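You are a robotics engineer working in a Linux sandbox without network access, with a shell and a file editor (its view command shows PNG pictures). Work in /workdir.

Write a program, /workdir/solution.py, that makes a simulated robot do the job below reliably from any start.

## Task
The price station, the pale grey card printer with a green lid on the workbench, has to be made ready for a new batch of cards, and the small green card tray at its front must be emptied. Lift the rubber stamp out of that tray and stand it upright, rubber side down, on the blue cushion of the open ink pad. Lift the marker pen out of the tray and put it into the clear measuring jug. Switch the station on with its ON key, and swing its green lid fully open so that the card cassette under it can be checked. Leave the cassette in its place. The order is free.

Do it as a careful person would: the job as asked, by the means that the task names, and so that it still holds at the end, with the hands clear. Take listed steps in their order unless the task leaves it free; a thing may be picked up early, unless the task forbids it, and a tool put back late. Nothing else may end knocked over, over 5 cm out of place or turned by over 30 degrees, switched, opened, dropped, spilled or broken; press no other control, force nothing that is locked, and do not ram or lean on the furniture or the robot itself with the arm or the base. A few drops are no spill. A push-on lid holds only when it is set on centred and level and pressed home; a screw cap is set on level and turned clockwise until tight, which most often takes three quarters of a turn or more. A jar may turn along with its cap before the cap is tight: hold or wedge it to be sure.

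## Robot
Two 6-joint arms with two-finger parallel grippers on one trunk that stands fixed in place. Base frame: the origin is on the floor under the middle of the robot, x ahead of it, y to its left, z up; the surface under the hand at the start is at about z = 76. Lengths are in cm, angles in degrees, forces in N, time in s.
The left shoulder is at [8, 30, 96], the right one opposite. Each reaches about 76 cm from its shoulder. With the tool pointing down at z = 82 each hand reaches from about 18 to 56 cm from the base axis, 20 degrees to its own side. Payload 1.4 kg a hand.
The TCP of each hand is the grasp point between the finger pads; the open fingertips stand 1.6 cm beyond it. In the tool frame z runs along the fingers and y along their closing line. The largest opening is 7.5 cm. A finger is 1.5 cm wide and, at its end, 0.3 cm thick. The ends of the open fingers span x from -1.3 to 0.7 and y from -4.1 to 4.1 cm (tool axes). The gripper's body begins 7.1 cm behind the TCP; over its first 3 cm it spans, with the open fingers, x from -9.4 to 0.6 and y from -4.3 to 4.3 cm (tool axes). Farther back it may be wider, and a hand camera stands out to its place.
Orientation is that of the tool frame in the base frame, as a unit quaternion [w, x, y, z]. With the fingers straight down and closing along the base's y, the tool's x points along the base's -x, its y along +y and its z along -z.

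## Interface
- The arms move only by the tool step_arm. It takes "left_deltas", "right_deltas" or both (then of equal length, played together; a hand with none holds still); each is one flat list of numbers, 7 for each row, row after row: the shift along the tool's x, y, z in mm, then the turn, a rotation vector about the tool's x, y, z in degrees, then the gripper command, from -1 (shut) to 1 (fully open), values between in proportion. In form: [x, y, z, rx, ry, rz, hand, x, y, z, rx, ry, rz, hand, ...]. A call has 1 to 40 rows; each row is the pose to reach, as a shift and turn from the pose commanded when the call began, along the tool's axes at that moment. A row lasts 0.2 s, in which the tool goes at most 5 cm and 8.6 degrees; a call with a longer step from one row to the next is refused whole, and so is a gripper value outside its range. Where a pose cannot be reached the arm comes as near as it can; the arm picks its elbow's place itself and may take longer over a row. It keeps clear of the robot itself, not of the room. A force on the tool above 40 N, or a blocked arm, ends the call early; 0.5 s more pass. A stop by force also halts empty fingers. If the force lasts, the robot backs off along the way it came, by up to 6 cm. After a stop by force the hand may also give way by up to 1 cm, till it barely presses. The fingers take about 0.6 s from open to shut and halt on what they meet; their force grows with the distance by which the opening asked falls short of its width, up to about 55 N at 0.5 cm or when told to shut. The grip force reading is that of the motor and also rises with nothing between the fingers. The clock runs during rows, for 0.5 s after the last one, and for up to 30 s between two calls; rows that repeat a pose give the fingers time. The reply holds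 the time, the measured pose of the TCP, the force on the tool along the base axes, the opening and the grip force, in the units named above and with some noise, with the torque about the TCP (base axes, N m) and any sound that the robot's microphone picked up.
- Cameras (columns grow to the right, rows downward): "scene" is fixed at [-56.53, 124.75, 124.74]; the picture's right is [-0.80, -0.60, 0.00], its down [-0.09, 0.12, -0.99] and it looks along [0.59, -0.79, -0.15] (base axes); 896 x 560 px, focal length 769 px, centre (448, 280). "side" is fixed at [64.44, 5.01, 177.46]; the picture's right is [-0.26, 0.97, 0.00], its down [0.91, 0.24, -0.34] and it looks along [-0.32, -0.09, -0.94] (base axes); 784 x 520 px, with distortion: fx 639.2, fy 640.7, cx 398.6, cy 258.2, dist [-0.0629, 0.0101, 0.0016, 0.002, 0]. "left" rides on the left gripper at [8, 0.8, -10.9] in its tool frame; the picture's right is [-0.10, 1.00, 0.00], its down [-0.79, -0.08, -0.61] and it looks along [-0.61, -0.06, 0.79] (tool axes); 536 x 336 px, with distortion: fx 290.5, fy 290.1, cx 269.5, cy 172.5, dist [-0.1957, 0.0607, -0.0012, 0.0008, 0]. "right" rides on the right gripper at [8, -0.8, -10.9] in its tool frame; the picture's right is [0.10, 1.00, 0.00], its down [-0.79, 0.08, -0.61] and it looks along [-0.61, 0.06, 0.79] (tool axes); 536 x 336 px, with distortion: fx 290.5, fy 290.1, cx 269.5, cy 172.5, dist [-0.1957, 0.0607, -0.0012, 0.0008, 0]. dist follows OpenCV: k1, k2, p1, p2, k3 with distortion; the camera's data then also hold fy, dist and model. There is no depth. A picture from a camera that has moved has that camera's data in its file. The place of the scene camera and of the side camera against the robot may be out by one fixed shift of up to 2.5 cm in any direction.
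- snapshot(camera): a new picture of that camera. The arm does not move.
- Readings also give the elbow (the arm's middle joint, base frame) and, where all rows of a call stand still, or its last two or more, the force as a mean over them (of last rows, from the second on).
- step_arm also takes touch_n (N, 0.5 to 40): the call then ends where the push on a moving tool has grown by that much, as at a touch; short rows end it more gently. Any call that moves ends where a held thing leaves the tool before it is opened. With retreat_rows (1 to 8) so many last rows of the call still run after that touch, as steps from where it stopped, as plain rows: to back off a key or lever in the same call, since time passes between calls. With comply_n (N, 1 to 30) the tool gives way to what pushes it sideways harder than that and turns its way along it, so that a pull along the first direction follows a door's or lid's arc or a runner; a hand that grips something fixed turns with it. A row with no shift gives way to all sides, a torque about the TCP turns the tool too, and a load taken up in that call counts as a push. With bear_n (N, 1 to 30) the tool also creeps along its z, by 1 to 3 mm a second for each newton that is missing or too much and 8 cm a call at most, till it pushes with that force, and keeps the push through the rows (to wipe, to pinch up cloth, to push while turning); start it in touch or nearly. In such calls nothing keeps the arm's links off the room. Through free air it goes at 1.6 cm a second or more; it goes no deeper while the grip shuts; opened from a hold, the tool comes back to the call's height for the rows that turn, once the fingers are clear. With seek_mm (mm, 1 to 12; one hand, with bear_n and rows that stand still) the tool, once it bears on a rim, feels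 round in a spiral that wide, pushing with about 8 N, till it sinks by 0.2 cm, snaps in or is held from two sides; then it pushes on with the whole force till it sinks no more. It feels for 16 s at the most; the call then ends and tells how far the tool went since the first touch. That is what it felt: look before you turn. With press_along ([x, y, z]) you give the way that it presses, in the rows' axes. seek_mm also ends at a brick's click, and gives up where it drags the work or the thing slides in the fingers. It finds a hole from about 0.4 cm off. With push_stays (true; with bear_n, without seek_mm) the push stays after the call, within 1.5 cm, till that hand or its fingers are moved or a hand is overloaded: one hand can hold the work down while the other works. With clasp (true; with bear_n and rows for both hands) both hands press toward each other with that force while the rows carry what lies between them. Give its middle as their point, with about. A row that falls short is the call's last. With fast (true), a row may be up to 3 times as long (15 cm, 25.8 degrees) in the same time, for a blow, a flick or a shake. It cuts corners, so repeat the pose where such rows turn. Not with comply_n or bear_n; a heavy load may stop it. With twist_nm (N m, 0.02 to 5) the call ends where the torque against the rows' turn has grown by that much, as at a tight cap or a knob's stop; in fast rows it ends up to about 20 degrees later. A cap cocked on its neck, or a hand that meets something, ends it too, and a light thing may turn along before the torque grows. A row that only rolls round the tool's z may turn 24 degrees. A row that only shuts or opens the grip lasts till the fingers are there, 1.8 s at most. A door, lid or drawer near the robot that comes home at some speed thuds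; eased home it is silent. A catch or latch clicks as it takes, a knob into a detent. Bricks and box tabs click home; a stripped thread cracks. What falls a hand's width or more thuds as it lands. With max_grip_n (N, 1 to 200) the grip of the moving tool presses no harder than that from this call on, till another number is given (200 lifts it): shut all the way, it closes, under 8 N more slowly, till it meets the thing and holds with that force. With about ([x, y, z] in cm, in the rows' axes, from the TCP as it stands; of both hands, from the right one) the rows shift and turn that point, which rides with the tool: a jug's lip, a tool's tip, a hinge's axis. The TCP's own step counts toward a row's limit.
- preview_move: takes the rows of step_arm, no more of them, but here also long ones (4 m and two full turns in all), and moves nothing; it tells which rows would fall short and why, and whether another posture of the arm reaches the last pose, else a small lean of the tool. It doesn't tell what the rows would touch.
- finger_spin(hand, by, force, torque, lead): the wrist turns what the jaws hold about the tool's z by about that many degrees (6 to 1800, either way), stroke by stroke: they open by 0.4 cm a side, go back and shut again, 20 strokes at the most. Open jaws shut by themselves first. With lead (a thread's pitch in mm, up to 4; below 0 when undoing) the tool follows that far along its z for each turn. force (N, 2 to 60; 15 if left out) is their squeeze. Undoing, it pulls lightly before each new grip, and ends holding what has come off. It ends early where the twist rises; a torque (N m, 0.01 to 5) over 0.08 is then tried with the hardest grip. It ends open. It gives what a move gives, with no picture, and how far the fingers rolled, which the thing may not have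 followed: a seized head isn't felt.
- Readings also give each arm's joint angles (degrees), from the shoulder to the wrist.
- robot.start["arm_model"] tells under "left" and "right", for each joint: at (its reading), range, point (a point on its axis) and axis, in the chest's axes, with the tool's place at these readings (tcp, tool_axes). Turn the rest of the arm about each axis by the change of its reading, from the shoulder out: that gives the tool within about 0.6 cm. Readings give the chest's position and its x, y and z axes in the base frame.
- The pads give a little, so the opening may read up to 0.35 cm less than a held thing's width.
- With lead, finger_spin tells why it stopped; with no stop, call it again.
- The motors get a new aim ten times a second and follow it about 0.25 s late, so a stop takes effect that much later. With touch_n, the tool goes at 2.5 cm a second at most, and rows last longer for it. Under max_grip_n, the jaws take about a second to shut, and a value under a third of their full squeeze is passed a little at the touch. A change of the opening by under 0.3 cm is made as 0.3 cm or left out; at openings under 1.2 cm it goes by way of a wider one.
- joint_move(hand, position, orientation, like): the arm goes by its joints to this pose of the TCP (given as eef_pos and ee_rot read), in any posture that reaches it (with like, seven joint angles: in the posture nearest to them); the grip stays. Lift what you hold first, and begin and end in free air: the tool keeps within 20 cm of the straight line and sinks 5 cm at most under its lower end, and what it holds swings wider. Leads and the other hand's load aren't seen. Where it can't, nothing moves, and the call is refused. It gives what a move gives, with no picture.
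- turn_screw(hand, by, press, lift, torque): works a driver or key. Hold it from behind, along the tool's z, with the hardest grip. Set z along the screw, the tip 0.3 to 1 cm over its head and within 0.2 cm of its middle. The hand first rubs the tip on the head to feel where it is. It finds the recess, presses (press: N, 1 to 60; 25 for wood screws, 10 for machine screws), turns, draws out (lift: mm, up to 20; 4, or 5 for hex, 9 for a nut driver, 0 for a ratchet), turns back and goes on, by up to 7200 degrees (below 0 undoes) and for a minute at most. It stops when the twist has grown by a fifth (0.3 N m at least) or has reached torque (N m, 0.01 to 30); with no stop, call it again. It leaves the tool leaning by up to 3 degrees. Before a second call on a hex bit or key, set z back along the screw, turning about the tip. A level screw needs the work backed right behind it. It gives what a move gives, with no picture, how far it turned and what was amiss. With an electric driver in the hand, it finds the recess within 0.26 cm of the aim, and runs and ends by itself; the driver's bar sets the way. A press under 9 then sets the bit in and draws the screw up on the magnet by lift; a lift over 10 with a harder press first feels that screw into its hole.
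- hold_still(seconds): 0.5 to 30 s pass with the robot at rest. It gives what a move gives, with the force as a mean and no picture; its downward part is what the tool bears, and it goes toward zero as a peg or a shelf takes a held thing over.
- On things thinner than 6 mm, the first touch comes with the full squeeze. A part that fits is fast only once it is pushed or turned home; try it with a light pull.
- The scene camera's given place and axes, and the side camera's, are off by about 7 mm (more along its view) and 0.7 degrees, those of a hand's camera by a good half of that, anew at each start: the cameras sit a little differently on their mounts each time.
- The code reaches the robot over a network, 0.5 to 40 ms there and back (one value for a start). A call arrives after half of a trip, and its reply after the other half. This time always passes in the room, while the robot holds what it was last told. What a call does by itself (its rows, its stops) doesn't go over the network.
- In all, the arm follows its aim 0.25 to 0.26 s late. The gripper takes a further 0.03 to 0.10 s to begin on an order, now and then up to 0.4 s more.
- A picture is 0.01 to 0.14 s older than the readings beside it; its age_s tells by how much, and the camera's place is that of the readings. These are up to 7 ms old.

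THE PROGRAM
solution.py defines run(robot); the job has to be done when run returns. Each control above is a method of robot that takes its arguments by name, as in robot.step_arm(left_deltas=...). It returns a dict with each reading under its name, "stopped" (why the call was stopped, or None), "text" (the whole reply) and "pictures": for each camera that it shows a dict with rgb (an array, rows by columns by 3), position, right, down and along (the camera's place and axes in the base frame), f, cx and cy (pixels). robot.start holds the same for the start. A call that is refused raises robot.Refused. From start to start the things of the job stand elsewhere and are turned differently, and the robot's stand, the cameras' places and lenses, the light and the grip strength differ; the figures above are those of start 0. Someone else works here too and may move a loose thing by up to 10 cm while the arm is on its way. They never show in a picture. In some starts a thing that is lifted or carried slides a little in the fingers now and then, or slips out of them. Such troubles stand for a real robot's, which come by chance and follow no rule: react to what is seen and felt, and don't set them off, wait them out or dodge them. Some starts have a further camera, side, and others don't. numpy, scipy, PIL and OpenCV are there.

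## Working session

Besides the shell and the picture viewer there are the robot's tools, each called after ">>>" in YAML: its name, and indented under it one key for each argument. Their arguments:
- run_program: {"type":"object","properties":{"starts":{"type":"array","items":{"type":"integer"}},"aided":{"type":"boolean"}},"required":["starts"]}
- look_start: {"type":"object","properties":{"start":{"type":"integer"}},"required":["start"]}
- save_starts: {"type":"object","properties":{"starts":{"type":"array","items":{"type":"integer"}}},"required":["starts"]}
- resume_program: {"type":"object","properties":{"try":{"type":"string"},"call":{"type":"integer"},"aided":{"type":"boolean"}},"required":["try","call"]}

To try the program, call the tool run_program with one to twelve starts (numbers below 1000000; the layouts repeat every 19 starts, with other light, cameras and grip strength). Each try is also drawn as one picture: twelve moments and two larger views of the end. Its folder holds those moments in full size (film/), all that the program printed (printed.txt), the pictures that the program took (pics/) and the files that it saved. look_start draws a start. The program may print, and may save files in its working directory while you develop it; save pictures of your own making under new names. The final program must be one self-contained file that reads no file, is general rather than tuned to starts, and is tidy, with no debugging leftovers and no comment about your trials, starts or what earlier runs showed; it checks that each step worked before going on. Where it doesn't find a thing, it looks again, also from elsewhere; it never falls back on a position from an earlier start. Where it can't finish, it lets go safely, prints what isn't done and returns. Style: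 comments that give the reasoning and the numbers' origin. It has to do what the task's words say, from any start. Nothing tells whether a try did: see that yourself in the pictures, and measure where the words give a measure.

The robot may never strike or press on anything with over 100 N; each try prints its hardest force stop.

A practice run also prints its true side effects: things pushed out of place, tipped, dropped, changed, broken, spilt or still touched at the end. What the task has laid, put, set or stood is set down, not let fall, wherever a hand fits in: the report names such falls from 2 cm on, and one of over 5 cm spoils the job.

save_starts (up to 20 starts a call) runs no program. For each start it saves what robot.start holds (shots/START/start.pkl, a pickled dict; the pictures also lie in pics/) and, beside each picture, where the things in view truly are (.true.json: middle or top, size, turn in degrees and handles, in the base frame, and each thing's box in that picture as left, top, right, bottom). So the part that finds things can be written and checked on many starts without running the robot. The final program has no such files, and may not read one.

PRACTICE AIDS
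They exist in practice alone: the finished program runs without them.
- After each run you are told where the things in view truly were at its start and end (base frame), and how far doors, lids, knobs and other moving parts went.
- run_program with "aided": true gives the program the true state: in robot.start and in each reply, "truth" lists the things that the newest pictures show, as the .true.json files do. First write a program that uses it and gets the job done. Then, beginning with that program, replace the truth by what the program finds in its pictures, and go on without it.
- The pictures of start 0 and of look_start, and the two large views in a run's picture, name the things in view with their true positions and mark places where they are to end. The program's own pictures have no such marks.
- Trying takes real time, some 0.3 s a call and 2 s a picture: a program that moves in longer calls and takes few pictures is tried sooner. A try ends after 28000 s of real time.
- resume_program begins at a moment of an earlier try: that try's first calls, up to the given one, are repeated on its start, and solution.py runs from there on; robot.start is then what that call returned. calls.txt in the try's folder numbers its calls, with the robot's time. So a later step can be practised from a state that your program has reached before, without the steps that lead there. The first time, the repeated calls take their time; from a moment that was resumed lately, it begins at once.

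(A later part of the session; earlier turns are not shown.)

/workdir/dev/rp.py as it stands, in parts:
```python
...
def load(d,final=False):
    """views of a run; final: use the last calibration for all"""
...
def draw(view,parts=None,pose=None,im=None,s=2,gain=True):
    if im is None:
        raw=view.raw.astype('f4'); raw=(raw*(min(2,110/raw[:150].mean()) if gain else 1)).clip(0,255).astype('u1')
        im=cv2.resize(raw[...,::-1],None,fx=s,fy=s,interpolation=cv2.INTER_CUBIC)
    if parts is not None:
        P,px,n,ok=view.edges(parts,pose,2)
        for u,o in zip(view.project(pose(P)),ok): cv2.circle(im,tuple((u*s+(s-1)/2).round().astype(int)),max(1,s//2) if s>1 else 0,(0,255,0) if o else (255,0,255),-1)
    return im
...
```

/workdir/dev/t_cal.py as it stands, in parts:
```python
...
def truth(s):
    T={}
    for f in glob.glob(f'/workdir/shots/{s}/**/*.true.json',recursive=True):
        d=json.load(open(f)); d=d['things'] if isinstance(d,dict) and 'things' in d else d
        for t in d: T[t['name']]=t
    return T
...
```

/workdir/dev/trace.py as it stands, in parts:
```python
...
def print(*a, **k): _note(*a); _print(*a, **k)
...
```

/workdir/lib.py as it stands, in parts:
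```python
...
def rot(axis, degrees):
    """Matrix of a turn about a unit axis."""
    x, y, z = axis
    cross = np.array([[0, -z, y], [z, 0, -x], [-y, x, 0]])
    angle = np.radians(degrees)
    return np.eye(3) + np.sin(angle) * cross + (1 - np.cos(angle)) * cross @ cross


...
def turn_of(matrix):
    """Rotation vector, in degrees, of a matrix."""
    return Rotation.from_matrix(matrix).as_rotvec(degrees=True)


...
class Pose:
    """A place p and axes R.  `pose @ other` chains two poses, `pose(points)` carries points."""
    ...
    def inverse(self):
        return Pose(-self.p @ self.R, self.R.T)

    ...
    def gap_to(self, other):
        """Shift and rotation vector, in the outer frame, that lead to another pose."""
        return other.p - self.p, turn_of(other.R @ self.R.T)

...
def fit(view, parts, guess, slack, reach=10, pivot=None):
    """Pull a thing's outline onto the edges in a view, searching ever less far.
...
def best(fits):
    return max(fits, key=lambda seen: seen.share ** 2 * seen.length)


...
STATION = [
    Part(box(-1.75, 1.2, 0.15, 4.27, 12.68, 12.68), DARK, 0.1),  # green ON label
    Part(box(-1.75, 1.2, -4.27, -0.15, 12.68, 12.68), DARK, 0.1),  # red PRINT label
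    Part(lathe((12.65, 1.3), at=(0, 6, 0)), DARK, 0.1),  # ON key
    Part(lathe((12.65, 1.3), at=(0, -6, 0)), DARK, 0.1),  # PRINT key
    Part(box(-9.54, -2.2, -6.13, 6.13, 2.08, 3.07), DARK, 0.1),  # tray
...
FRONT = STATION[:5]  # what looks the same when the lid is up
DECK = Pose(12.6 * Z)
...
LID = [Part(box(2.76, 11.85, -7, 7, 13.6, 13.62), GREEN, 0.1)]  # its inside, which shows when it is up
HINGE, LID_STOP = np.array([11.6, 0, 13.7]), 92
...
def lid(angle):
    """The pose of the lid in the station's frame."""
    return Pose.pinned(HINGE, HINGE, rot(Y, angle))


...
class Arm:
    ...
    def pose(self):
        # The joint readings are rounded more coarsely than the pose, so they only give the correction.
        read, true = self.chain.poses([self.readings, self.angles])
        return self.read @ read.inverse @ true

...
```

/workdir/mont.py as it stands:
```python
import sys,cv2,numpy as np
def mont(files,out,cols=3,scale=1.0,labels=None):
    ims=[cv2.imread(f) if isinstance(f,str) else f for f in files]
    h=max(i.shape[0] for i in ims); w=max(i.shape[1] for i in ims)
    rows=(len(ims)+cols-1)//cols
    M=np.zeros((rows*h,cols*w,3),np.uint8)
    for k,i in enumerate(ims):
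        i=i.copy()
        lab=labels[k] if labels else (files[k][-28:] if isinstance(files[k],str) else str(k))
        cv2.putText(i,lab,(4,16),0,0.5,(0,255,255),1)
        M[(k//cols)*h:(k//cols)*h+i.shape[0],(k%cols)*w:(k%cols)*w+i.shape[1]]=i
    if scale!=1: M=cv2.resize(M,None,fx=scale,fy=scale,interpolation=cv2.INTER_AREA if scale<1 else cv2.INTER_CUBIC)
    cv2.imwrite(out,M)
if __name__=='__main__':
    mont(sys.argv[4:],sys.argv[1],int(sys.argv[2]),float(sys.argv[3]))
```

```bash
cd /workdir; cat src/50_job.py
```

```text
# --------------------------------------------------------------------------------------------------
# Finding and moving the loose things
# --------------------------------------------------------------------------------------------------
Goal = namedtuple("Goal", "over final cost")  # a thing's pose before it is lowered, and after
Plan = namedtuple("Plan", "worth arm grip stop")  # grip: the tool's pose in the thing's frame; stop: a Goal on the way
HOVER = 4.5  # a hand pauses this far over its work to look: the open fingertips then clear the knob
LOOSE = (1.5, 1.5, 1.5, 12, 12, 12)  # the slack for fitting a thing that need not lie flat
# Views as (x, y, distance, tilt).  Together they overlap over all of the bench that a hand reaches, middle first.
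FOREGROUND = [(38, -4, 38, 5), (30, 18, 36, -5)]
SURVEY = [(46, 18, 42, 10), *FOREGROUND, (46, 38, 40, 10), (23, 30, 26, -25), (52, -1, 36, 15), (42, 2, 34, 10),
          (36, -20, 30, 0), (60, 22, 34, 20), (30, 42, 32, -5), (50, -28, 32, 10), (24, -28, 26, -25)]


def resting(pose):
    return Goal(pose.moved(HOVER * Z), pose, 0)


class Mover(Bench):

    def __init__(self, robot):
        super().__init__(robot)
        self.hints = {}  # where to look first for a thing whose pose is not known
        self.fallen = set()  # things that a hand has disturbed without setting them down: they may lie at any slant
        self.failed = []  # tool poses at which a grip did not come about

    def spot(self, thing, view):
        """Whether a view shows a thing; if so, its pose is noted."""
        view, fallen = thing.telling(view), thing in self.fallen
        guesses = thing.guesses(view, self.ground, fallen)
        fits = search(view, thing.parts, guesses, LOOSE if fallen else thing.slack, thing.spread)
        if thing is PEN and JUG in self.where and view.shows(self.where[JUG](JUG.spot)):
            fits += search(view, PEN.veiled, JUG.pens(self.where[JUG]), (1, 1, 0.5, 8, 8, 8))
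        if thing in self.where:
            again = fit(view, thing.parts, self.where[thing], thing.slack)
            fits.append(again._replace(share=again.share + 0.07))  # what was there before needs less proof
        fits = [seen for seen in fits if thing.believes(seen, view)]
        if fits:
            pose = thing.plain(best(fits).pose)
            self.where[thing] = self.grounded(thing, pose, view) if fallen else pose
        return bool(fits)

    def grounded(self, thing, pose, view):
        """A view tells a slanted thing's distance to 1 cm only, so slide it along the line of sight till it rests."""
        points = pose(thing.points)
        heights = points[:, 2] - TABLE
        gaps = heights - [self.ground(point) or 0 for point in points]
        gap = np.where(gaps > -1.5, gaps, heights).min()  # a point far under the tray's floor is beside the tray
        sight = pose.p - view.camera.p
        return pose.moved(-gap * sight / sight[2]) if abs(gap) < 1.5 else pose

    def nearer_arm(self, place):
        return min(self.arms, key=lambda arm: norm(place - arm.chain.points[0]))

    def make_way(self, arm):
        """Park the other arm, unless that would carry a load beyond the bench's edge."""
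        if not self.other(arm).load:
            self.park(self.other(arm))

    def views_of(self, place, stances, arm=None):
        """Views of a place from a given hand, or else from the nearer one that is free."""
        arm = arm or min(self.arms, key=lambda arm: (bool(arm.load), arm is not self.nearer_arm(place)))
        self.make_way(arm)
        for stance in stances:
            yield self.look(arm, place, *stance)

    def survey(self, spots=SURVEY):
        """Views of the bench from one place after another."""
        for x, y, distance, tilt in spots:
            yield from self.views_of(np.array([x, y, TABLE + 2]), [(distance, tilt)])

    def find(self, thing, arm=None):
        """Look for a thing where it should be, and then all over the bench.  Gives the view that shows it.

        If an arm is given, it looks first with its hand turned as it is now: its errors then stay the same.
        But with more than 40 degrees of tilt, the line of sight, and the hand with it, would graze the bench.
        """
        place = self.where[thing](thing.spot) if thing in self.where else self.hints.get(thing)
        stances = [(thing.distance, 15, 0), (thing.distance + 8, 5, 25)]
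        if arm:
            swing = bearing(-arm.pose.R[:, 0]) - bearing(place - arm.chain.points[0])
            stances.insert(0, (thing.distance, min(180 - lean(arm.pose), 40), swing))
        close = [] if place is None else self.views_of(place, stances, arm)
        for view in itertools.chain(close, self.survey()):
            if self.spot(thing, view):
                return view
        raise Unfinished(f"the {thing.name} is nowhere to be seen")

    def clutter(self):
        """An obstacle that stands for all of the front of the bench that is not seen to be bare wood."""
        corner = np.array([10, -40])
        cells = np.dstack([*(np.indices((60, 90)) + corner[:, None, None]), np.full((60, 90), TABLE)])
        bare = np.zeros(cells.shape[:2], bool)
        for view in self.survey(FOREGROUND):
            red, green, blue = np.moveaxis(np.log(cv2.blur(view.colours(view.project(cells)), (2, 2))), -1, 0)
            wood = view.shows(cells) & (abs(red - blue) < 0.15) & (abs(red - green) < 0.1)
            if wood.any():
                bare |= wood & (abs(green - np.median(green[wood])) < 0.6)
        # Closing the small gaps overlooks the stains and knots in the wood.
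        bare = cv2.morphologyEx(bare.astype(np.uint8), cv2.MORPH_CLOSE, np.ones((3, 3)))
        room = cv2.distanceTransform(np.pad(bare[1:-1, 1:-1], 1), cv2.DIST_L2, 5)

        def distance(points):
            i, j = np.moveaxis((points[..., :2] - corner).round().astype(int).clip(0, (59, 89)), -1, 0)
            return np.hypot(room[i, j], (points[..., 2] - TABLE - 3).clip(0))  # flat things, up to a sponge's height
        return distance

    def near_handle(self, clouds):
        """From 0 for a hand 1.5 cm clear of where the jug's handle may be, to 1 for one in its ring."""
        return (1 - clearance(clouds, [self.maybe_jug()]) / 1.5).clip(0, 1)

    def ease(self, arm, thing, over, final, extra=()):
        """How comfortable it is to lower the hand from each tool pose to its partner.

        1 means 12 degrees to the joints' limits and 1.5 cm to everything else; below 0 it is impossible.
        """
        points, obstacles = hand_points(thing.opening), self.obstacles(but=[thing]) + list(extra)
        high, low = arm.chain.cloud(over, points), arm.chain.cloud(final, points)
        ease = np.minimum(clearance(high, obstacles), clearance(low, obstacles)) / 1.5
        body = np.delete(low, np.flatnonzero(points[:, 2] > -3), 1)  # the fingertips are meant to come near the bench
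        ease = np.minimum(ease, clearance(body, [], TABLE) / 1.2).clip(max=1)
        for tools in (final, over):
            hopeful = np.flatnonzero(ease > 0)
            if len(hopeful):
                ease[hopeful] = np.minimum(ease[hopeful], arm.chain.solve([tools[i] for i in hopeful])[1] / 12)
        return ease - 0.5 * self.near_handle(low)

    def worths(self, arm, thing, grips, goals, extra=()):
        """A table of how well an arm serves each goal (columns) with each grip (rows)."""
        pairs = list(itertools.product(grips, goals))
        ease = self.ease(arm, thing, [goal.over @ grip for grip, goal in pairs],
                         [goal.final @ grip for grip, goal in pairs], extra)
        return ease.reshape(len(grips), len(goals)) - [goal.cost for goal in goals]

    def merits(self, thing, pose, goals):
        """For each arm and each grip on a thing that rests like this: a plan worth its best goal."""
        grips, costs = zip(*thing.grips(pose))
        return [Plan(worth, arm, grip, None) for arm in self.arms
                for worth, grip in zip(self.worths(arm, thing, grips, goals).max(1) - costs, grips)]

    def doubted(self, plan, pose):
        """A plan loses worth for each grip like its own that has failed, so that others get their turn."""
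        gaps = [(pose @ plan.grip).gap_to(tool) for tool in self.failed]
        failures = sum(norm(shift) < 3 and norm(rotation) < 20 for shift, rotation in gaps)
        return plan._replace(worth=plan.worth - 0.3 * failures)

    def stops(self, thing, rest, clutter):
        """Bare places where a thing can rest on its way; those with under 4 cm of room round them cost more."""
        places = [Pose.level(x, y, TABLE, yaw) @ rest
                  for x in range(22, 50, 3) for y in range(-24, 40, 3) for yaw in thing.turns[::3]]
        corners = thing.corners
        room = clearance(np.array([place(corners) for place in places]), self.obstacles(but=[thing]) + [clutter]) / 4
        roomiest = np.argsort(-room, kind="stable")[:max(50, (room > 0.6).sum())]
        return [resting(places[i])._replace(cost=max(0, 1 - room[i])) for i in roomiest]

    def via(self, thing, takes, gives, stops, clutter):
        """The best plan to leave a thing at a stop from which a second lift can take it on."""
        def leg(plans):
            """For each stop, the best of the twelve best plans, worth no more than it is at that stop."""
            top = sorted(plans, key=lambda plan: -plan.worth)[:12]
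            top = [plan for plan in top if plan.worth > min(0, top[0].worth - 0.01)]
            table = [self.worths(plan.arm, thing, [plan.grip], stops, [clutter])[0].clip(max=plan.worth)
                     for plan in top]
            return np.max(table, 0), [top[row] for row in np.argmax(table, 0)]

        (first, plans), (second, _) = leg(takes), leg(gives)
        detour = np.array([norm(stop.final.p - self.where[thing].p) for stop in stops])
        worth = np.minimum(first, second) + (first + second) / 20 - detour / 500 - 0.1
        return plans[worth.argmax()]._replace(worth=worth.max(), stop=stops[worth.argmax()])

    def plan(self, thing, goals):
        """Choose arm and grip to take a thing to a goal, or else to a bare place from which that is easier."""
        def whole(gives):
            return [take._replace(worth=min(take.worth, give.worth)) for take, give in zip(takes, gives)]

        def better(*plans):
            """The first plan that is good enough, and failing that the best."""
            return max(plans, key=lambda plan: min(plan.worth, 0.3))

        pose = self.where[thing]
        takes = [self.doubted(plan, pose) for plan in self.merits(thing, pose, [resting(pose)])]
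        gives = self.merits(thing, pose, goals)
        choice = max(whole(gives), key=lambda plan: plan.worth)
        if choice.worth < 0.4:
            clutter = self.clutter()
            rest = min(thing.rests, key=lambda rest: abs(lean(rest) - lean(pose)))
            if rest is not thing.rests[0]:  # it has toppled: stand it up anywhere, after turning it round if need be
                stands = self.stops(thing, thing.rests[0], clutter)
                gives = self.merits(thing, pose, stands[::len(stands) // 50])
                onward = self.merits(thing, thing.rests[0], goals)
                choice = better(choice, self.via(thing, whole(gives), onward, stands, clutter))
            choice = better(choice, self.via(thing, takes, gives, self.stops(thing, rest, clutter), clutter))
        if choice.worth < -0.3:
            raise Unfinished(f"no hand can get at the {thing.name} and take it where it belongs")
        return choice

    def take(self, thing, arm, grip):
        """Look at a thing from just above its grip, close the fingers on it and lift it."""
        self.make_way(arm)
        arm.set_opening(thing.opening)
        planned = self.where[thing] @ grip
        self.travel(arm, planned.moved(HOVER * Z))
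        spotted = self.spot(thing, self.view(arm))
        self.fallen.add(thing)
        if not spotted:
            raise Mishap(f"the {thing.name} is not under the hand")
        grip = min((twin @ grip for twin in thing.twins),
                   key=lambda grip: norm((self.where[thing] @ grip).gap_to(planned)[1]))
        tool = self.where[thing] @ grip
        shift, rotation = planned.gap_to(tool)
        if norm(shift) > 2 or norm(rotation) > 12:
            raise Mishap(f"the {thing.name} has moved")
        self.failed.append(tool)  # until the grip is known to hold
        try:
            arm.settle(tool.moved(2 * Z), within=0.4)
            arm.settle(tool)
            arm.set_opening(0)
            if not arm.holds(thing.width):
                arm.set_opening(thing.opening)
                raise Mishap(f"the fingers missed the {thing.name}")
            self.failed.pop()
            arm.load = Load(thing, grip, self.where.pop(thing))
        finally:
            arm.slide(tool.moved(HOVER * Z))

    def check_load(self, arm):
        """See how the load sits in the fingers now: it may have slid, or turned about their closing line."""
        thing, grip, home = arm.load
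        view, tool = arm.view(), arm.pose
        if arm.emptied:
            raise Mishap(f"the {thing.name} has left the fingers")
        for turned in (0, -15, 15, -30, 30):  # the camera tells this turn poorly, so the least one that fits is taken
            guess = tool @ Pose(R=rot(Y, turned)) @ grip.inverse
            seen = fit(view, thing.parts, guess, slack=(0.7, 0.15, 0.5, 2, 4, 2), reach=16, pivot=tool)
            if seen.share > 0.6:
                arm.load = Load(thing, seen.pose.inverse @ tool, home)
                break

    def put(self, arm, goals, target=None):
        """Carry the load over the best of goals(), see that all is still as thought, and set it down."""
        def best_goal(keeping=None):
            """Among good goals, each degree of turn away from the tool pose `keeping` costs 0.01."""
            options, (thing, grip, _) = goals(), arm.load
            worths = self.worths(arm, thing, [grip], options)[0]
            if target and worths.max() < -0.5:
                raise Mishap(f"the {target.name} is out of reach with the {thing.name} held like this")
            if keeping:
                turns = np.array([norm(keeping.gap_to(option.over @ grip)[1]) for option in options])
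                worths += (worths > 0.2) * (180 - turns) / 100
            return options[worths.argmax()]

        goal = best_goal()
        for _ in range(5):
            over = goal.over @ arm.load.grip
            self.travel(arm, over)
            if target and not self.spot(target, self.view(arm)):
                # The two arms may disagree by 1.5 cm.  The jug's mouth forgives that, but the cushion does not.
                self.find(target, arm if target is PAD else None)
                self.make_way(arm)
                self.travel(arm, over)
            self.check_load(arm)
            goal = best_goal(over)
            shift, rotation = over.gap_to(goal.over @ arm.load.grip)
            if norm(shift) < 4 and norm(rotation) < 35:
                return self.lower(arm, goal)
        raise Mishap(f"the {arm.load.thing.name} cannot be brought over its place")

    def lower(self, arm, goal):
        """The arm gives 2 N per cm, so going 0.7 cm too deep sets a thing down for sure and does no harm."""
        thing, grip, _ = arm.load
        over, final = goal.over @ grip, goal.final @ grip
        arm.settle(over, within=0.4)
        arm.settle(final.moved(Z), within=0.2, at_worst=3)  # if it has slid in the fingers, it is down already
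        arm.slide(final.moved(-0.7 * Z), pace=0.5)
        arm.set_opening(thing.opening)
        arm.load, self.where[thing] = None, goal.final
        self.fallen.discard(thing)
        arm.slide(final.moved(2 * Z))
        arm.slide(over.moved(2 * Z))

    def carry(self, thing, target, goals):
        """One lift of a thing: to its target, or to a place from which the next lift gets it there."""
        plan = self.plan(thing, goals())
        self.take(thing, plan.arm, plan.grip)
        if plan.stop:
            self.put(plan.arm, lambda: [plan.stop])
        else:
            self.put(plan.arm, goals, target)

    def arrived(self, thing, target):
        """Find a thing and its target anew, in one view if it shows both, and tell whether it is in place."""
        if not self.spot(target, self.find(thing)):
            self.find(target)
        self.fallen.discard(thing)
        return target.has(self.where[target].inverse @ self.where[thing])

    def free_hands(self):
        """After a mishap, a load goes back to where it lay; one that is gone is sought under the hand."""
        for arm in self.arms:
            if arm.load:
                arm.wait()
                thing, grip, home = arm.load
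                if arm.emptied:
                    arm.load, self.hints[thing] = None, np.array([*(arm.pose @ grip.inverse).p[:2], TABLE + 2])
                else:
                    self.put(arm, lambda: [resting(home)])
```

```bash
cd /workdir/dev; cat > t_lid3.py <<'EOF'
from rp import *
import os
ims=[];lab=[]
for d in sorted(glob.glob('/workdir/runs/051_*')):
    n=os.path.basename(d); b,V=load(n)
    marks=pickle.load(open(d+'/marks.pkl','rb')) if os.path.exists(d+'/marks.pkl') else list(zip(('R40','R55','R70','L50'),range(8,12)))
    for name,i in marks:
        v=V[i]; S=b.station
        s=fit(v,FRONT,S,(0.7,0.7,0.7,1,1,1.5),pivot=S@DECK); pose=s.pose; st=Pose(pose(DECK.p)-DECK.p,rot(Z,pose.yaw))
        row=[]
        for base in (st,pose):
            hinge=base@Pose(HINGE)
            seen=best(fit(v,LID,base@lid(a),(0.2,0.2,0.2,0.3,6,0.3),pivot=hinge) for a in range(0,97,8))
            row.append('%.1f sh%.2f l%.0f'%(turn_of(base.R.T@seen.pose.R)[1],seen.share,seen.length))
        T=v.truth.get('price station lid',{})
        print(n[4:],i,name,v.hand,{k:T[k] for k in T if k not in('centre','size','box','top','handles','yaw')},'|',' | '.join(row),'| st sh%.2f l%.0f tilt'%(s.share,s.length),turn_of(st.R.T@pose.R),'cam',st.inverse(v.camera.p))
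        if n.endswith('3003') or n.endswith('38'):
            ims.append(draw(v,LID,seen.pose,s=1)); lab.append(n[4:]+name)
mont(ims,'/workdir/v/a.png',4,.75,labels=lab)
EOF
python3 t_lid3.py
```

```text
start2008 8 R40 right {'name': 'price station lid', 'moves': 'turns', 'axis': [0.0, 1.0, 0.0], 'pivot': [71.9, -17.0, 89.7], 'now': 81.0, 'shut_open': [0.0, 92.0]} | 80.0 sh0.84 l27 | 80.3 sh0.85 l27 | st sh0.99 l47 tilt [-0.59  0.09  0.  ] cam [-14.7  -16.96  30.94]
start2008 9 R55 right {'name': 'price station lid', 'moves': 'turns', 'axis': [0.0, 1.0, 0.0], 'pivot': [71.9, -17.0, 89.7], 'now': 81.0, 'shut_open': [0.0, 92.0]} | 80.3 sh0.85 l28 | 80.5 sh0.84 l27 | st sh1.00 l47 tilt [-0.63  0.09  0.  ] cam [-14.41 -16.94  31.17]
start2008 10 R70 right {'name': 'price station lid', 'moves': 'turns', 'axis': [0.0, 1.0, 0.0], 'pivot': [71.9, -17.0, 89.7], 'now': 81.0, 'shut_open': [0.0, 92.0]} | 80.3 sh0.86 l27 | 80.1 sh0.86 l27 | st sh0.99 l48 tilt [-0.55  0.08  0.  ] cam [-14.28 -16.93  30.88]
start2008 11 L50 left {'name': 'price station lid', 'moves': 'turns', 'axis': [0.0, 1.0, 0.0], 'pivot': [71.9, -17.0, 89.7], 'now': 81.0, 'shut_open': [0.0, 92.0]} | 80.6 sh0.82 l34 | 79.9 sh0.81 l34 | st sh0.81 l49 tilt [-0.18  0.6   0.  ] cam [-15.62  26.36  27.98]
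start2008 13 R40 right {'name': 'price station lid', 'moves': 'turns', 'axis': [0.0, 1.0, 0.0], 'pivot': [71.9, -17.0, 89.7], 'now': 92.0, 'shut_open': [0.0, 92.0]} | 89.5 sh0.84 l26 | 90.3 sh0.84 l26 | st sh0.98 l48 tilt [-0.53 -0.02 -0.  ] cam [-14.51 -16.49  30.45]
start2008 14 R55 right {'name': 'price station lid', 'moves': 'turns', 'axis': [0.0, 1.0, 0.0], 'pivot': [71.9, -17.0, 89.7], 'now': 92.0, 'shut_open': [0.0, 92.0]} | 89.2 sh0.81 l26 | 89.2 sh0.83 l27 | st sh1.00 l46 tilt [-0.52 -0.04 -0.  ] cam [-14.58 -16.65  31.32]
start2008 15 R70 right {'name': 'price station lid', 'moves': 'turns', 'axis': [0.0, 1.0, 0.0], 'pivot': [71.9, -17.0, 89.7], 'now': 92.0, 'shut_open': [0.0, 92.0]} | 89.8 sh0.81 l26 | 90.7 sh0.81 l26 | st sh0.99 l46 tilt [-0.63  0.09  0.  ] cam [-14.53 -16.66  31.11]
start2008 16 L50 left {'name': 'price station lid', 'moves': 'turns', 'axis': [0.0, 1.0, 0.0], 'pivot': [71.9, -17.0, 89.7], 'now': 92.0, 'shut_open': [0.0, 92.0]} | 90.5 sh0.81 l34 | 90.0 sh0.82 l34 | st sh0.81 l49 tilt [-0.13  0.69  0.  ] cam [-15.04  26.79  28.11]
start29 8 R40 right {'name': 'price station lid', 'moves': 'turns', 'axis': [0.0, 1.0, 0.0], 'pivot': [66.9, -17.0, 89.7], 'now': 73.0, 'shut_open': [0.0, 92.0]} | 73.7 sh0.90 l27 | 73.1 sh0.90 l27 | st sh1.00 l47 tilt [-0.4   0.63  0.  ] cam [-15.53 -10.44  34.9 ]
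start29 9 R55 right {'name': 'price station lid', 'moves': 'turns', 'axis': [0.0, 1.0, 0.0], 'pivot': [66.9, -17.0, 89.7], 'now': 73.0, 'shut_open': [0.0, 92.0]} | 73.7 sh0.85 l30 | 75.0 sh0.84 l29 | st sh0.94 l55 tilt [ 0.55 -1.4   0.01] cam [ -9.13 -21.78  30.98]
start29 10 R70 right {'name': 'price station lid', 'moves': 'turns', 'axis': [0.0, 1.0, 0.0], 'pivot': [66.9, -17.0, 89.7], 'now': 73.0, 'shut_open': [0.0, 92.0]} | 73.5 sh0.85 l30 | 74.7 sh0.85 l30 | st sh0.94 l56 tilt [ 0.57 -1.35  0.01] cam [ -9.05 -21.93  30.69]
start29 11 L50 left {'name': 'price station lid', 'moves': 'turns', 'axis': [0.0, 1.0, 0.0], 'pivot': [66.9, -17.0, 89.7], 'now': 73.0, 'shut_open': [0.0, 92.0]} | 72.7 sh0.85 l36 | 72.5 sh0.86 l36 | st sh0.92 l46 tilt [-0.02  0.44  0.  ] cam [-12.68  21.65  26.52]
start29 13 R40 right {'name': 'price station lid', 'moves': 'turns', 'axis': [0.0, 1.0, 0.0], 'pivot': [66.9, -17.0, 89.7], 'now': 92.0, 'shut_open': [0.0, 92.0]} | 91.4 sh0.80 l26 | 90.8 sh0.80 l26 | st sh1.00 l45 tilt [-0.18  0.07  0.  ] cam [-15.51 -10.2   35.16]
start29 14 R55 right {'name': 'price station lid', 'moves': 'turns', 'axis': [0.0, 1.0, 0.0], 'pivot': [66.9, -17.0, 89.7], 'now': 92.0, 'shut_open': [0.0, 92.0]} | 91.6 sh0.84 l33 | 92.6 sh0.86 l33 | st sh0.94 l54 tilt [ 0.57 -1.43  0.01] cam [ -9.46 -21.88  31.12]
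start29 15 R70 right {'name': 'price station lid', 'moves': 'turns', 'axis': [0.0, 1.0, 0.0], 'pivot': [66.9, -17.0, 89.7], 'now': 92.0, 'shut_open': [0.0, 92.0]} | 91.4 sh0.83 l31 | 92.3 sh0.84 l31 | st sh0.93 l55 tilt [ 0.56 -1.44  0.01] cam [ -9.36 -21.87  30.48]
start29 16 L50 left {'name': 'price station lid', 'moves': 'turns', 'axis': [0.0, 1.0, 0.0], 'pivot': [66.9, -17.0, 89.7], 'now': 92.0, 'shut_open': [0.0, 92.0]} | 90.5 sh0.82 l33 | 90.4 sh0.82 l34 | st sh0.94 l46 tilt [-0.11  0.41  0.  ] cam [-11.91  22.32  26.56]
start3001 8 R40 right {'name': 'price station lid', 'moves': 'turns', 'axis': [0.0, 1.0, 0.0], 'pivot': [61.8, -17.0, 89.7], 'now': 80.5, 'shut_open': [0.0, 92.0]} | 80.5 sh0.80 l24 | 82.0 sh0.80 l24 | st sh0.99 l52 tilt [ 0.26 -1.97  0.  ] cam [-12.52 -14.94  35.36]
start3001 9 R55 right {'name': 'price station lid', 'moves': 'turns', 'axis': [0.0, 1.0, 0.0], 'pivot': [61.8, -17.0, 89.7], 'now': 80.5, 'shut_open': [0.0, 92.0]} | 80.6 sh0.75 l22 | 82.2 sh0.76 l22 | st sh0.99 l54 tilt [ 0.27 -2.01  0.  ] cam [-12.28 -14.92  35.35]
start3001 10 R70 right {'name': 'price station lid', 'moves': 'turns', 'axis': [0.0, 1.0, 0.0], 'pivot': [61.8, -17.0, 89.7], 'now': 80.5, 'shut_open': [0.0, 92.0]} | 81.3 sh0.82 l28 | 82.9 sh0.84 l29 | st sh0.95 l56 tilt [ 0.33 -1.73  0.  ] cam [ -9.19 -21.35  30.66]
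start3001 11 L50 left {'name': 'price station lid', 'moves': 'turns', 'axis': [0.0, 1.0, 0.0], 'pivot': [61.8, -17.0, 89.7], 'now': 80.5, 'shut_open': [0.0, 92.0]} | 80.3 sh0.81 l34 | 79.8 sh0.80 l34 | st sh0.88 l56 tilt [ 0.1  0.7 -0. ] cam [-14.13  24.73  33.17]
start3003 8 R40 right {'name': 'price station lid', 'moves': 'turns', 'axis': [0.0, 1.0, 0.0], 'pivot': [66.8, -7.0, 89.7], 'now': 71.4, 'shut_open': [0.0, 92.0]} | 71.6 sh0.86 l27 | 71.5 sh0.86 l27 | st sh0.94 l50 tilt [ 0.24  0.18 -0.  ] cam [-14.05 -17.56  29.85]
start3003 9 R55 right {'name': 'price station lid', 'moves': 'turns', 'axis': [0.0, 1.0, 0.0], 'pivot': [66.8, -7.0, 89.7], 'now': 71.4, 'shut_open': [0.0, 92.0]} | 72.2 sh0.84 l31 | 73.7 sh0.82 l30 | st sh0.96 l56 tilt [ 0.93 -1.57  0.01] cam [ -9.43 -22.4   31.07]
start3003 10 R70 right {'name': 'price station lid', 'moves': 'turns', 'axis': [0.0, 1.0, 0.0], 'pivot': [66.8, -7.0, 89.7], 'now': 71.4, 'shut_open': [0.0, 92.0]} | 72.1 sh0.84 l29 | 73.6 sh0.83 l29 | st sh0.94 l57 tilt [ 0.98 -1.67  0.01] cam [ -8.93 -22.47  30.26]
start3003 11 L50 left {'name': 'price station lid', 'moves': 'turns', 'axis': [0.0, 1.0, 0.0], 'pivot': [66.8, -7.0, 89.7], 'now': 71.4, 'shut_open': [0.0, 92.0]} | 71.7 sh0.83 l36 | 71.2 sh0.83 l36 | st sh0.93 l47 tilt [-0.21  0.58  0.  ] cam [-10.06  20.1   31.51]
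start3003 13 R40 right {'name': 'price station lid', 'moves': 'turns', 'axis': [0.0, 1.0, 0.0], 'pivot': [66.8, -7.0, 89.7], 'now': 92.0, 'shut_open': [0.0, 92.0]} | 89.1 sh0.76 l26 | 89.1 sh0.77 l26 | st sh0.96 l49 tilt [ 0.2   0.19 -0.  ] cam [-14.27 -17.47  30.19]
start3003 14 R55 right {'name': 'price station lid', 'moves': 'turns', 'axis': [0.0, 1.0, 0.0], 'pivot': [66.8, -7.0, 89.7], 'now': 92.0, 'shut_open': [0.0, 92.0]} | 92.2 sh0.83 l34 | 92.5 sh0.86 l34 | st sh0.94 l56 tilt [ 0.95 -1.66  0.01] cam [ -9.34 -22.36  30.76]
start3003 15 R70 right {'name': 'price station lid', 'moves': 'turns', 'axis': [0.0, 1.0, 0.0], 'pivot': [66.8, -7.0, 89.7], 'now': 92.0, 'shut_open': [0.0, 92.0]} | 92.3 sh0.77 l31 | 92.8 sh0.82 l32 | st sh0.92 l56 tilt [ 1.01 -1.73  0.02] cam [ -9.15 -22.41  30.1 ]
start3003 16 L50 left {'name': 'price station lid', 'moves': 'turns', 'axis': [0.0, 1.0, 0.0], 'pivot': [66.8, -7.0, 89.7], 'now': 92.0, 'shut_open': [0.0, 92.0]} | 91.9 sh0.87 l37 | 92.2 sh0.84 l35 | st sh0.91 l48 tilt [-0.51 -0.72 -0.  ] cam [-10.    20.5   31.56]
start3006 8 R40 right {'name': 'price station lid', 'moves': 'turns', 'axis': [0.0, 1.0, 0.0], 'pivot': [66.8, -7.0, 89.7], 'now': 69.0, 'shut_open': [0.0, 92.0]} | 69.7 sh0.89 l35 | 69.7 sh0.89 l36 | st sh0.99 l44 tilt [-0.26 -0.09 -0.  ] cam [-15.91  -9.67  34.89]
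start3006 9 R55 right {'name': 'price station lid', 'moves': 'turns', 'axis': [0.0, 1.0, 0.0], 'pivot': [66.8, -7.0, 89.7], 'now': 69.0, 'shut_open': [0.0, 92.0]} | 69.7 sh0.88 l29 | 71.6 sh0.86 l28 | st sh0.95 l57 tilt [ 0.63 -2.12  0.01] cam [ -9.93 -21.08  30.13]
start3006 10 R70 right {'name': 'price station lid', 'moves': 'turns', 'axis': [0.0, 1.0, 0.0], 'pivot': [66.8, -7.0, 89.7], 'now': 69.0, 'shut_open': [0.0, 92.0]} | 69.1 sh0.75 l25 | 69.1 sh0.75 l25 | st sh0.95 l56 tilt [-0.04  0.05  0.  ] cam [ -9.81 -20.85  30.34]
start3006 11 L50 left {'name': 'price station lid', 'moves': 'turns', 'axis': [0.0, 1.0, 0.0], 'pivot': [66.8, -7.0, 89.7], 'now': 69.0, 'shut_open': [0.0, 92.0]} | 69.1 sh0.81 l34 | 68.5 sh0.81 l34 | st sh0.94 l55 tilt [ 0.17  0.62 -0.  ] cam [-11.31  20.72  30.4 ]
start3006 13 R40 right {'name': 'price station lid', 'moves': 'turns', 'axis': [0.0, 1.0, 0.0], 'pivot': [66.8, -7.0, 89.7], 'now': 92.0, 'shut_open': [0.0, 92.0]} | 90.8 sh0.81 l29 | 91.0 sh0.81 l29 | st sh0.99 l43 tilt [-0.22 -0.14 -0.  ] cam [-15.92  -9.47  35.27]
start3006 14 R55 right {'name': 'price station lid', 'moves': 'turns', 'axis': [0.0, 1.0, 0.0], 'pivot': [66.8, -7.0, 89.7], 'now': 92.0, 'shut_open': [0.0, 92.0]} | 91.2 sh0.80 l28 | 93.1 sh0.79 l28 | st sh0.92 l57 tilt [ 0.7  -2.19  0.01] cam [-10.26 -20.85  29.75]
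start3006 15 R70 right {'name': 'price station lid', 'moves': 'turns', 'axis': [0.0, 1.0, 0.0], 'pivot': [66.8, -7.0, 89.7], 'now': 92.0, 'shut_open': [0.0, 92.0]} | 90.4 sh0.85 l32 | 90.4 sh0.85 l32 | st sh0.95 l56 tilt [-0.07  0.03  0.  ] cam [ -9.94 -20.6   30.05]
start3006 16 L50 left {'name': 'price station lid', 'moves': 'turns', 'axis': [0.0, 1.0, 0.0], 'pivot': [66.8, -7.0, 89.7], 'now': 92.0, 'shut_open': [0.0, 92.0]} | 91.6 sh0.80 l32 | 90.9 sh0.81 l32 | st sh0.94 l54 tilt [ 0.11  0.49 -0.  ] cam [-11.04  20.69  30.48]
start38 8 R40 right {'name': 'price station lid', 'moves': 'turns', 'axis': [0.0, 1.0, 0.0], 'pivot': [66.8, -12.0, 89.7], 'now': 66.4, 'shut_open': [0.0, 92.0]} | 66.8 sh0.91 l34 | 66.8 sh0.91 l34 | st sh1.00 l43 tilt [-0.1  -0.04 -0.  ] cam [-14.92  -9.8   34.53]
start38 9 R55 right {'name': 'price station lid', 'moves': 'turns', 'axis': [0.0, 1.0, 0.0], 'pivot': [66.8, -12.0, 89.7], 'now': 66.4, 'shut_open': [0.0, 92.0]} | 66.5 sh0.85 l28 | 66.7 sh0.85 l28 | st sh0.94 l54 tilt [ 0.31 -0.11  0.  ] cam [ -8.63 -20.74  30.05]
start38 10 R70 right {'name': 'price station lid', 'moves': 'turns', 'axis': [0.0, 1.0, 0.0], 'pivot': [66.8, -12.0, 89.7], 'now': 66.4, 'shut_open': [0.0, 92.0]} | 66.5 sh0.84 l28 | 66.7 sh0.84 l28 | st sh0.94 l54 tilt [ 0.29 -0.11  0.  ] cam [ -8.52 -20.78  30.12]
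start38 11 L50 left {'name': 'price station lid', 'moves': 'turns', 'axis': [0.0, 1.0, 0.0], 'pivot': [66.8, -12.0, 89.7], 'now': 66.4, 'shut_open': [0.0, 92.0]} | 66.6 sh0.74 l33 | 66.0 sh0.75 l33 | st sh0.91 l54 tilt [ 0.16  0.68 -0.  ] cam [-13.02  24.31  33.98]
start38 13 R40 right {'name': 'price station lid', 'moves': 'turns', 'axis': [0.0, 1.0, 0.0], 'pivot': [66.8, -12.0, 89.7], 'now': 92.0, 'shut_open': [0.0, 92.0]} | 87.4 sh0.84 l28 | 88.0 sh0.85 l28 | st sh1.00 l43 tilt [-0.05 -0.09 -0.  ] cam [-14.82  -9.57  34.44]
start38 14 R55 right {'name': 'price station lid', 'moves': 'turns', 'axis': [0.0, 1.0, 0.0], 'pivot': [66.8, -12.0, 89.7], 'now': 92.0, 'shut_open': [0.0, 92.0]} | 90.7 sh0.83 l30 | 90.7 sh0.82 l30 | st sh0.93 l54 tilt [ 0.27 -0.08  0.  ] cam [ -8.83 -20.55  30.1 ]
start38 15 R70 right {'name': 'price station lid', 'moves': 'turns', 'axis': [0.0, 1.0, 0.0], 'pivot': [66.8, -12.0, 89.7], 'now': 92.0, 'shut_open': [0.0, 92.0]} | 91.3 sh0.82 l31 | 92.4 sh0.85 l32 | st sh0.95 l55 tilt [ 0.83 -1.83  0.01] cam [ -8.73 -20.88  29.88]
start38 16 L50 left {'name': 'price station lid', 'moves': 'turns', 'axis': [0.0, 1.0, 0.0], 'pivot': [66.8, -12.0, 89.7], 'now': 92.0, 'shut_open': [0.0, 92.0]} | 91.2 sh0.81 l34 | 90.7 sh0.81 l34 | st sh0.89 l52 tilt [ 0.13  0.53 -0.  ] cam [-12.77  24.06  34.08]
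```

```bash
cd /workdir/dev; cat ../runs/051_start3001/printed.txt | tail -20; cat > t_lid4.py <<'EOF'
from rp import *
import os
ims=[];lab=[]
for d in sorted(glob.glob('/workdir/runs/051_*')):
    n=os.path.basename(d); b,V=load(n)
    for i in (7,12):
        v=V[i]; S=b.station; parts=STATION if i==7 else FRONT
        s=fit(v,parts,S,(0.7,0.7,0.7,1,1,1.5),pivot=S@DECK)
        print(n,i,v.hand,'share %.2f l %.0f'%(s.share,s.length),S.gap_to(s.pose),'cam',S.inverse(v.camera.p))
        ims.append(draw(v,parts,s.pose,s=1)); lab.append(n[4:]+' %d'%i)
mont(ims,'/workdir/v/a.png',4,.75,labels=lab)
EOF
python3 t_lid4.py
```

```text
Traceback (most recent call last):
  File "solution.py", line 1562, in run
    try: body(p)
         ~~~~^^^
  File "solution.py", line 1577, in _body
    LID_STOP = stop; job.raise_lid(); LID_STOP = 92; job.lid_angle = 92
                     ~~~~~~~~~~~~~^^
  File "solution.py", line 1439, in raise_lid
    self.note_station(self.view(arm))
    ~~~~~~~~~~~~~~~~~^^^^^^^^^^^^^^^^
  File "solution.py", line 1362, in note_station
    raise Mishap("the price station does not look as it did")
<run_path>.Mishap: the price station does not look as it did
calls 78 views 13 real s 128 cpu 9
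051_start2008 7 right share 0.81 l 87 (array([-0.07, -0.2 ,  0.05]), array([-0.57, -0.19,  0.62])) cam [-13.16  -7.87  20.34]
051_start2008 12 right share 0.75 l 43 (array([-0.08, -0.21,  0.01]), array([-0.96,  0.35, -0.04])) cam [-12.78  -8.25  20.56]
051_start29 7 right share 0.80 l 88 (array([-0.11,  0.1 ,  0.  ]), array([0.37, 0.01, 0.71])) cam [-12.98  -7.94  20.55]
051_start29 12 right share 0.74 l 41 (array([-0.11, -0.01,  0.  ]), array([-0.05,  0.49, -0.04])) cam [-12.49  -7.93  20.46]
051_start3001 7 right share 0.80 l 94 (array([0.07, 0.11, 0.  ]), array([ 0.48, -0.32,  0.  ])) cam [-12.62  -8.41  22.26]
051_start3001 12 right share 0.66 l 40 (array([ 0.06,  0.04, -0.07]), array([ 0.42,  0.06, -0.27])) cam [-12.31  -8.03  21.8 ]
051_start3003 7 right share 0.82 l 92 (array([-0.1 , -0.07,  0.02]), array([-0.39,  0.42,  0.4 ])) cam [-13.22  -8.22  20.37]
051_start3003 12 right share 0.74 l 43 (array([-0.19, -0.15,  0.  ]), array([-0.69,  0.86, -0.02])) cam [-12.49  -8.55  20.62]
051_start3006 7 right share 0.81 l 88 (array([0.06, 0.04, 0.01]), array([ 0.56, -0.28,  0.49])) cam [-12.34  -8.12  19.98]
051_start3006 12 right share 0.76 l 44 (array([-0.04,  0.06,  0.  ]), array([ 0.28,  0.16, -0.05])) cam [-12.46  -8.17  19.8 ]
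051_start38 7 right share 0.81 l 84 (array([-0.02, -0.04,  0.03]), array([-0.19, -0.04,  0.58])) cam [-12.25  -7.39  20.08]
051_start38 12 right share 0.76 l 40 (array([-0.09, -0.12,  0.  ]), array([-0.53,  0.43, -0.02])) cam [-11.89  -7.7   19.92]
```

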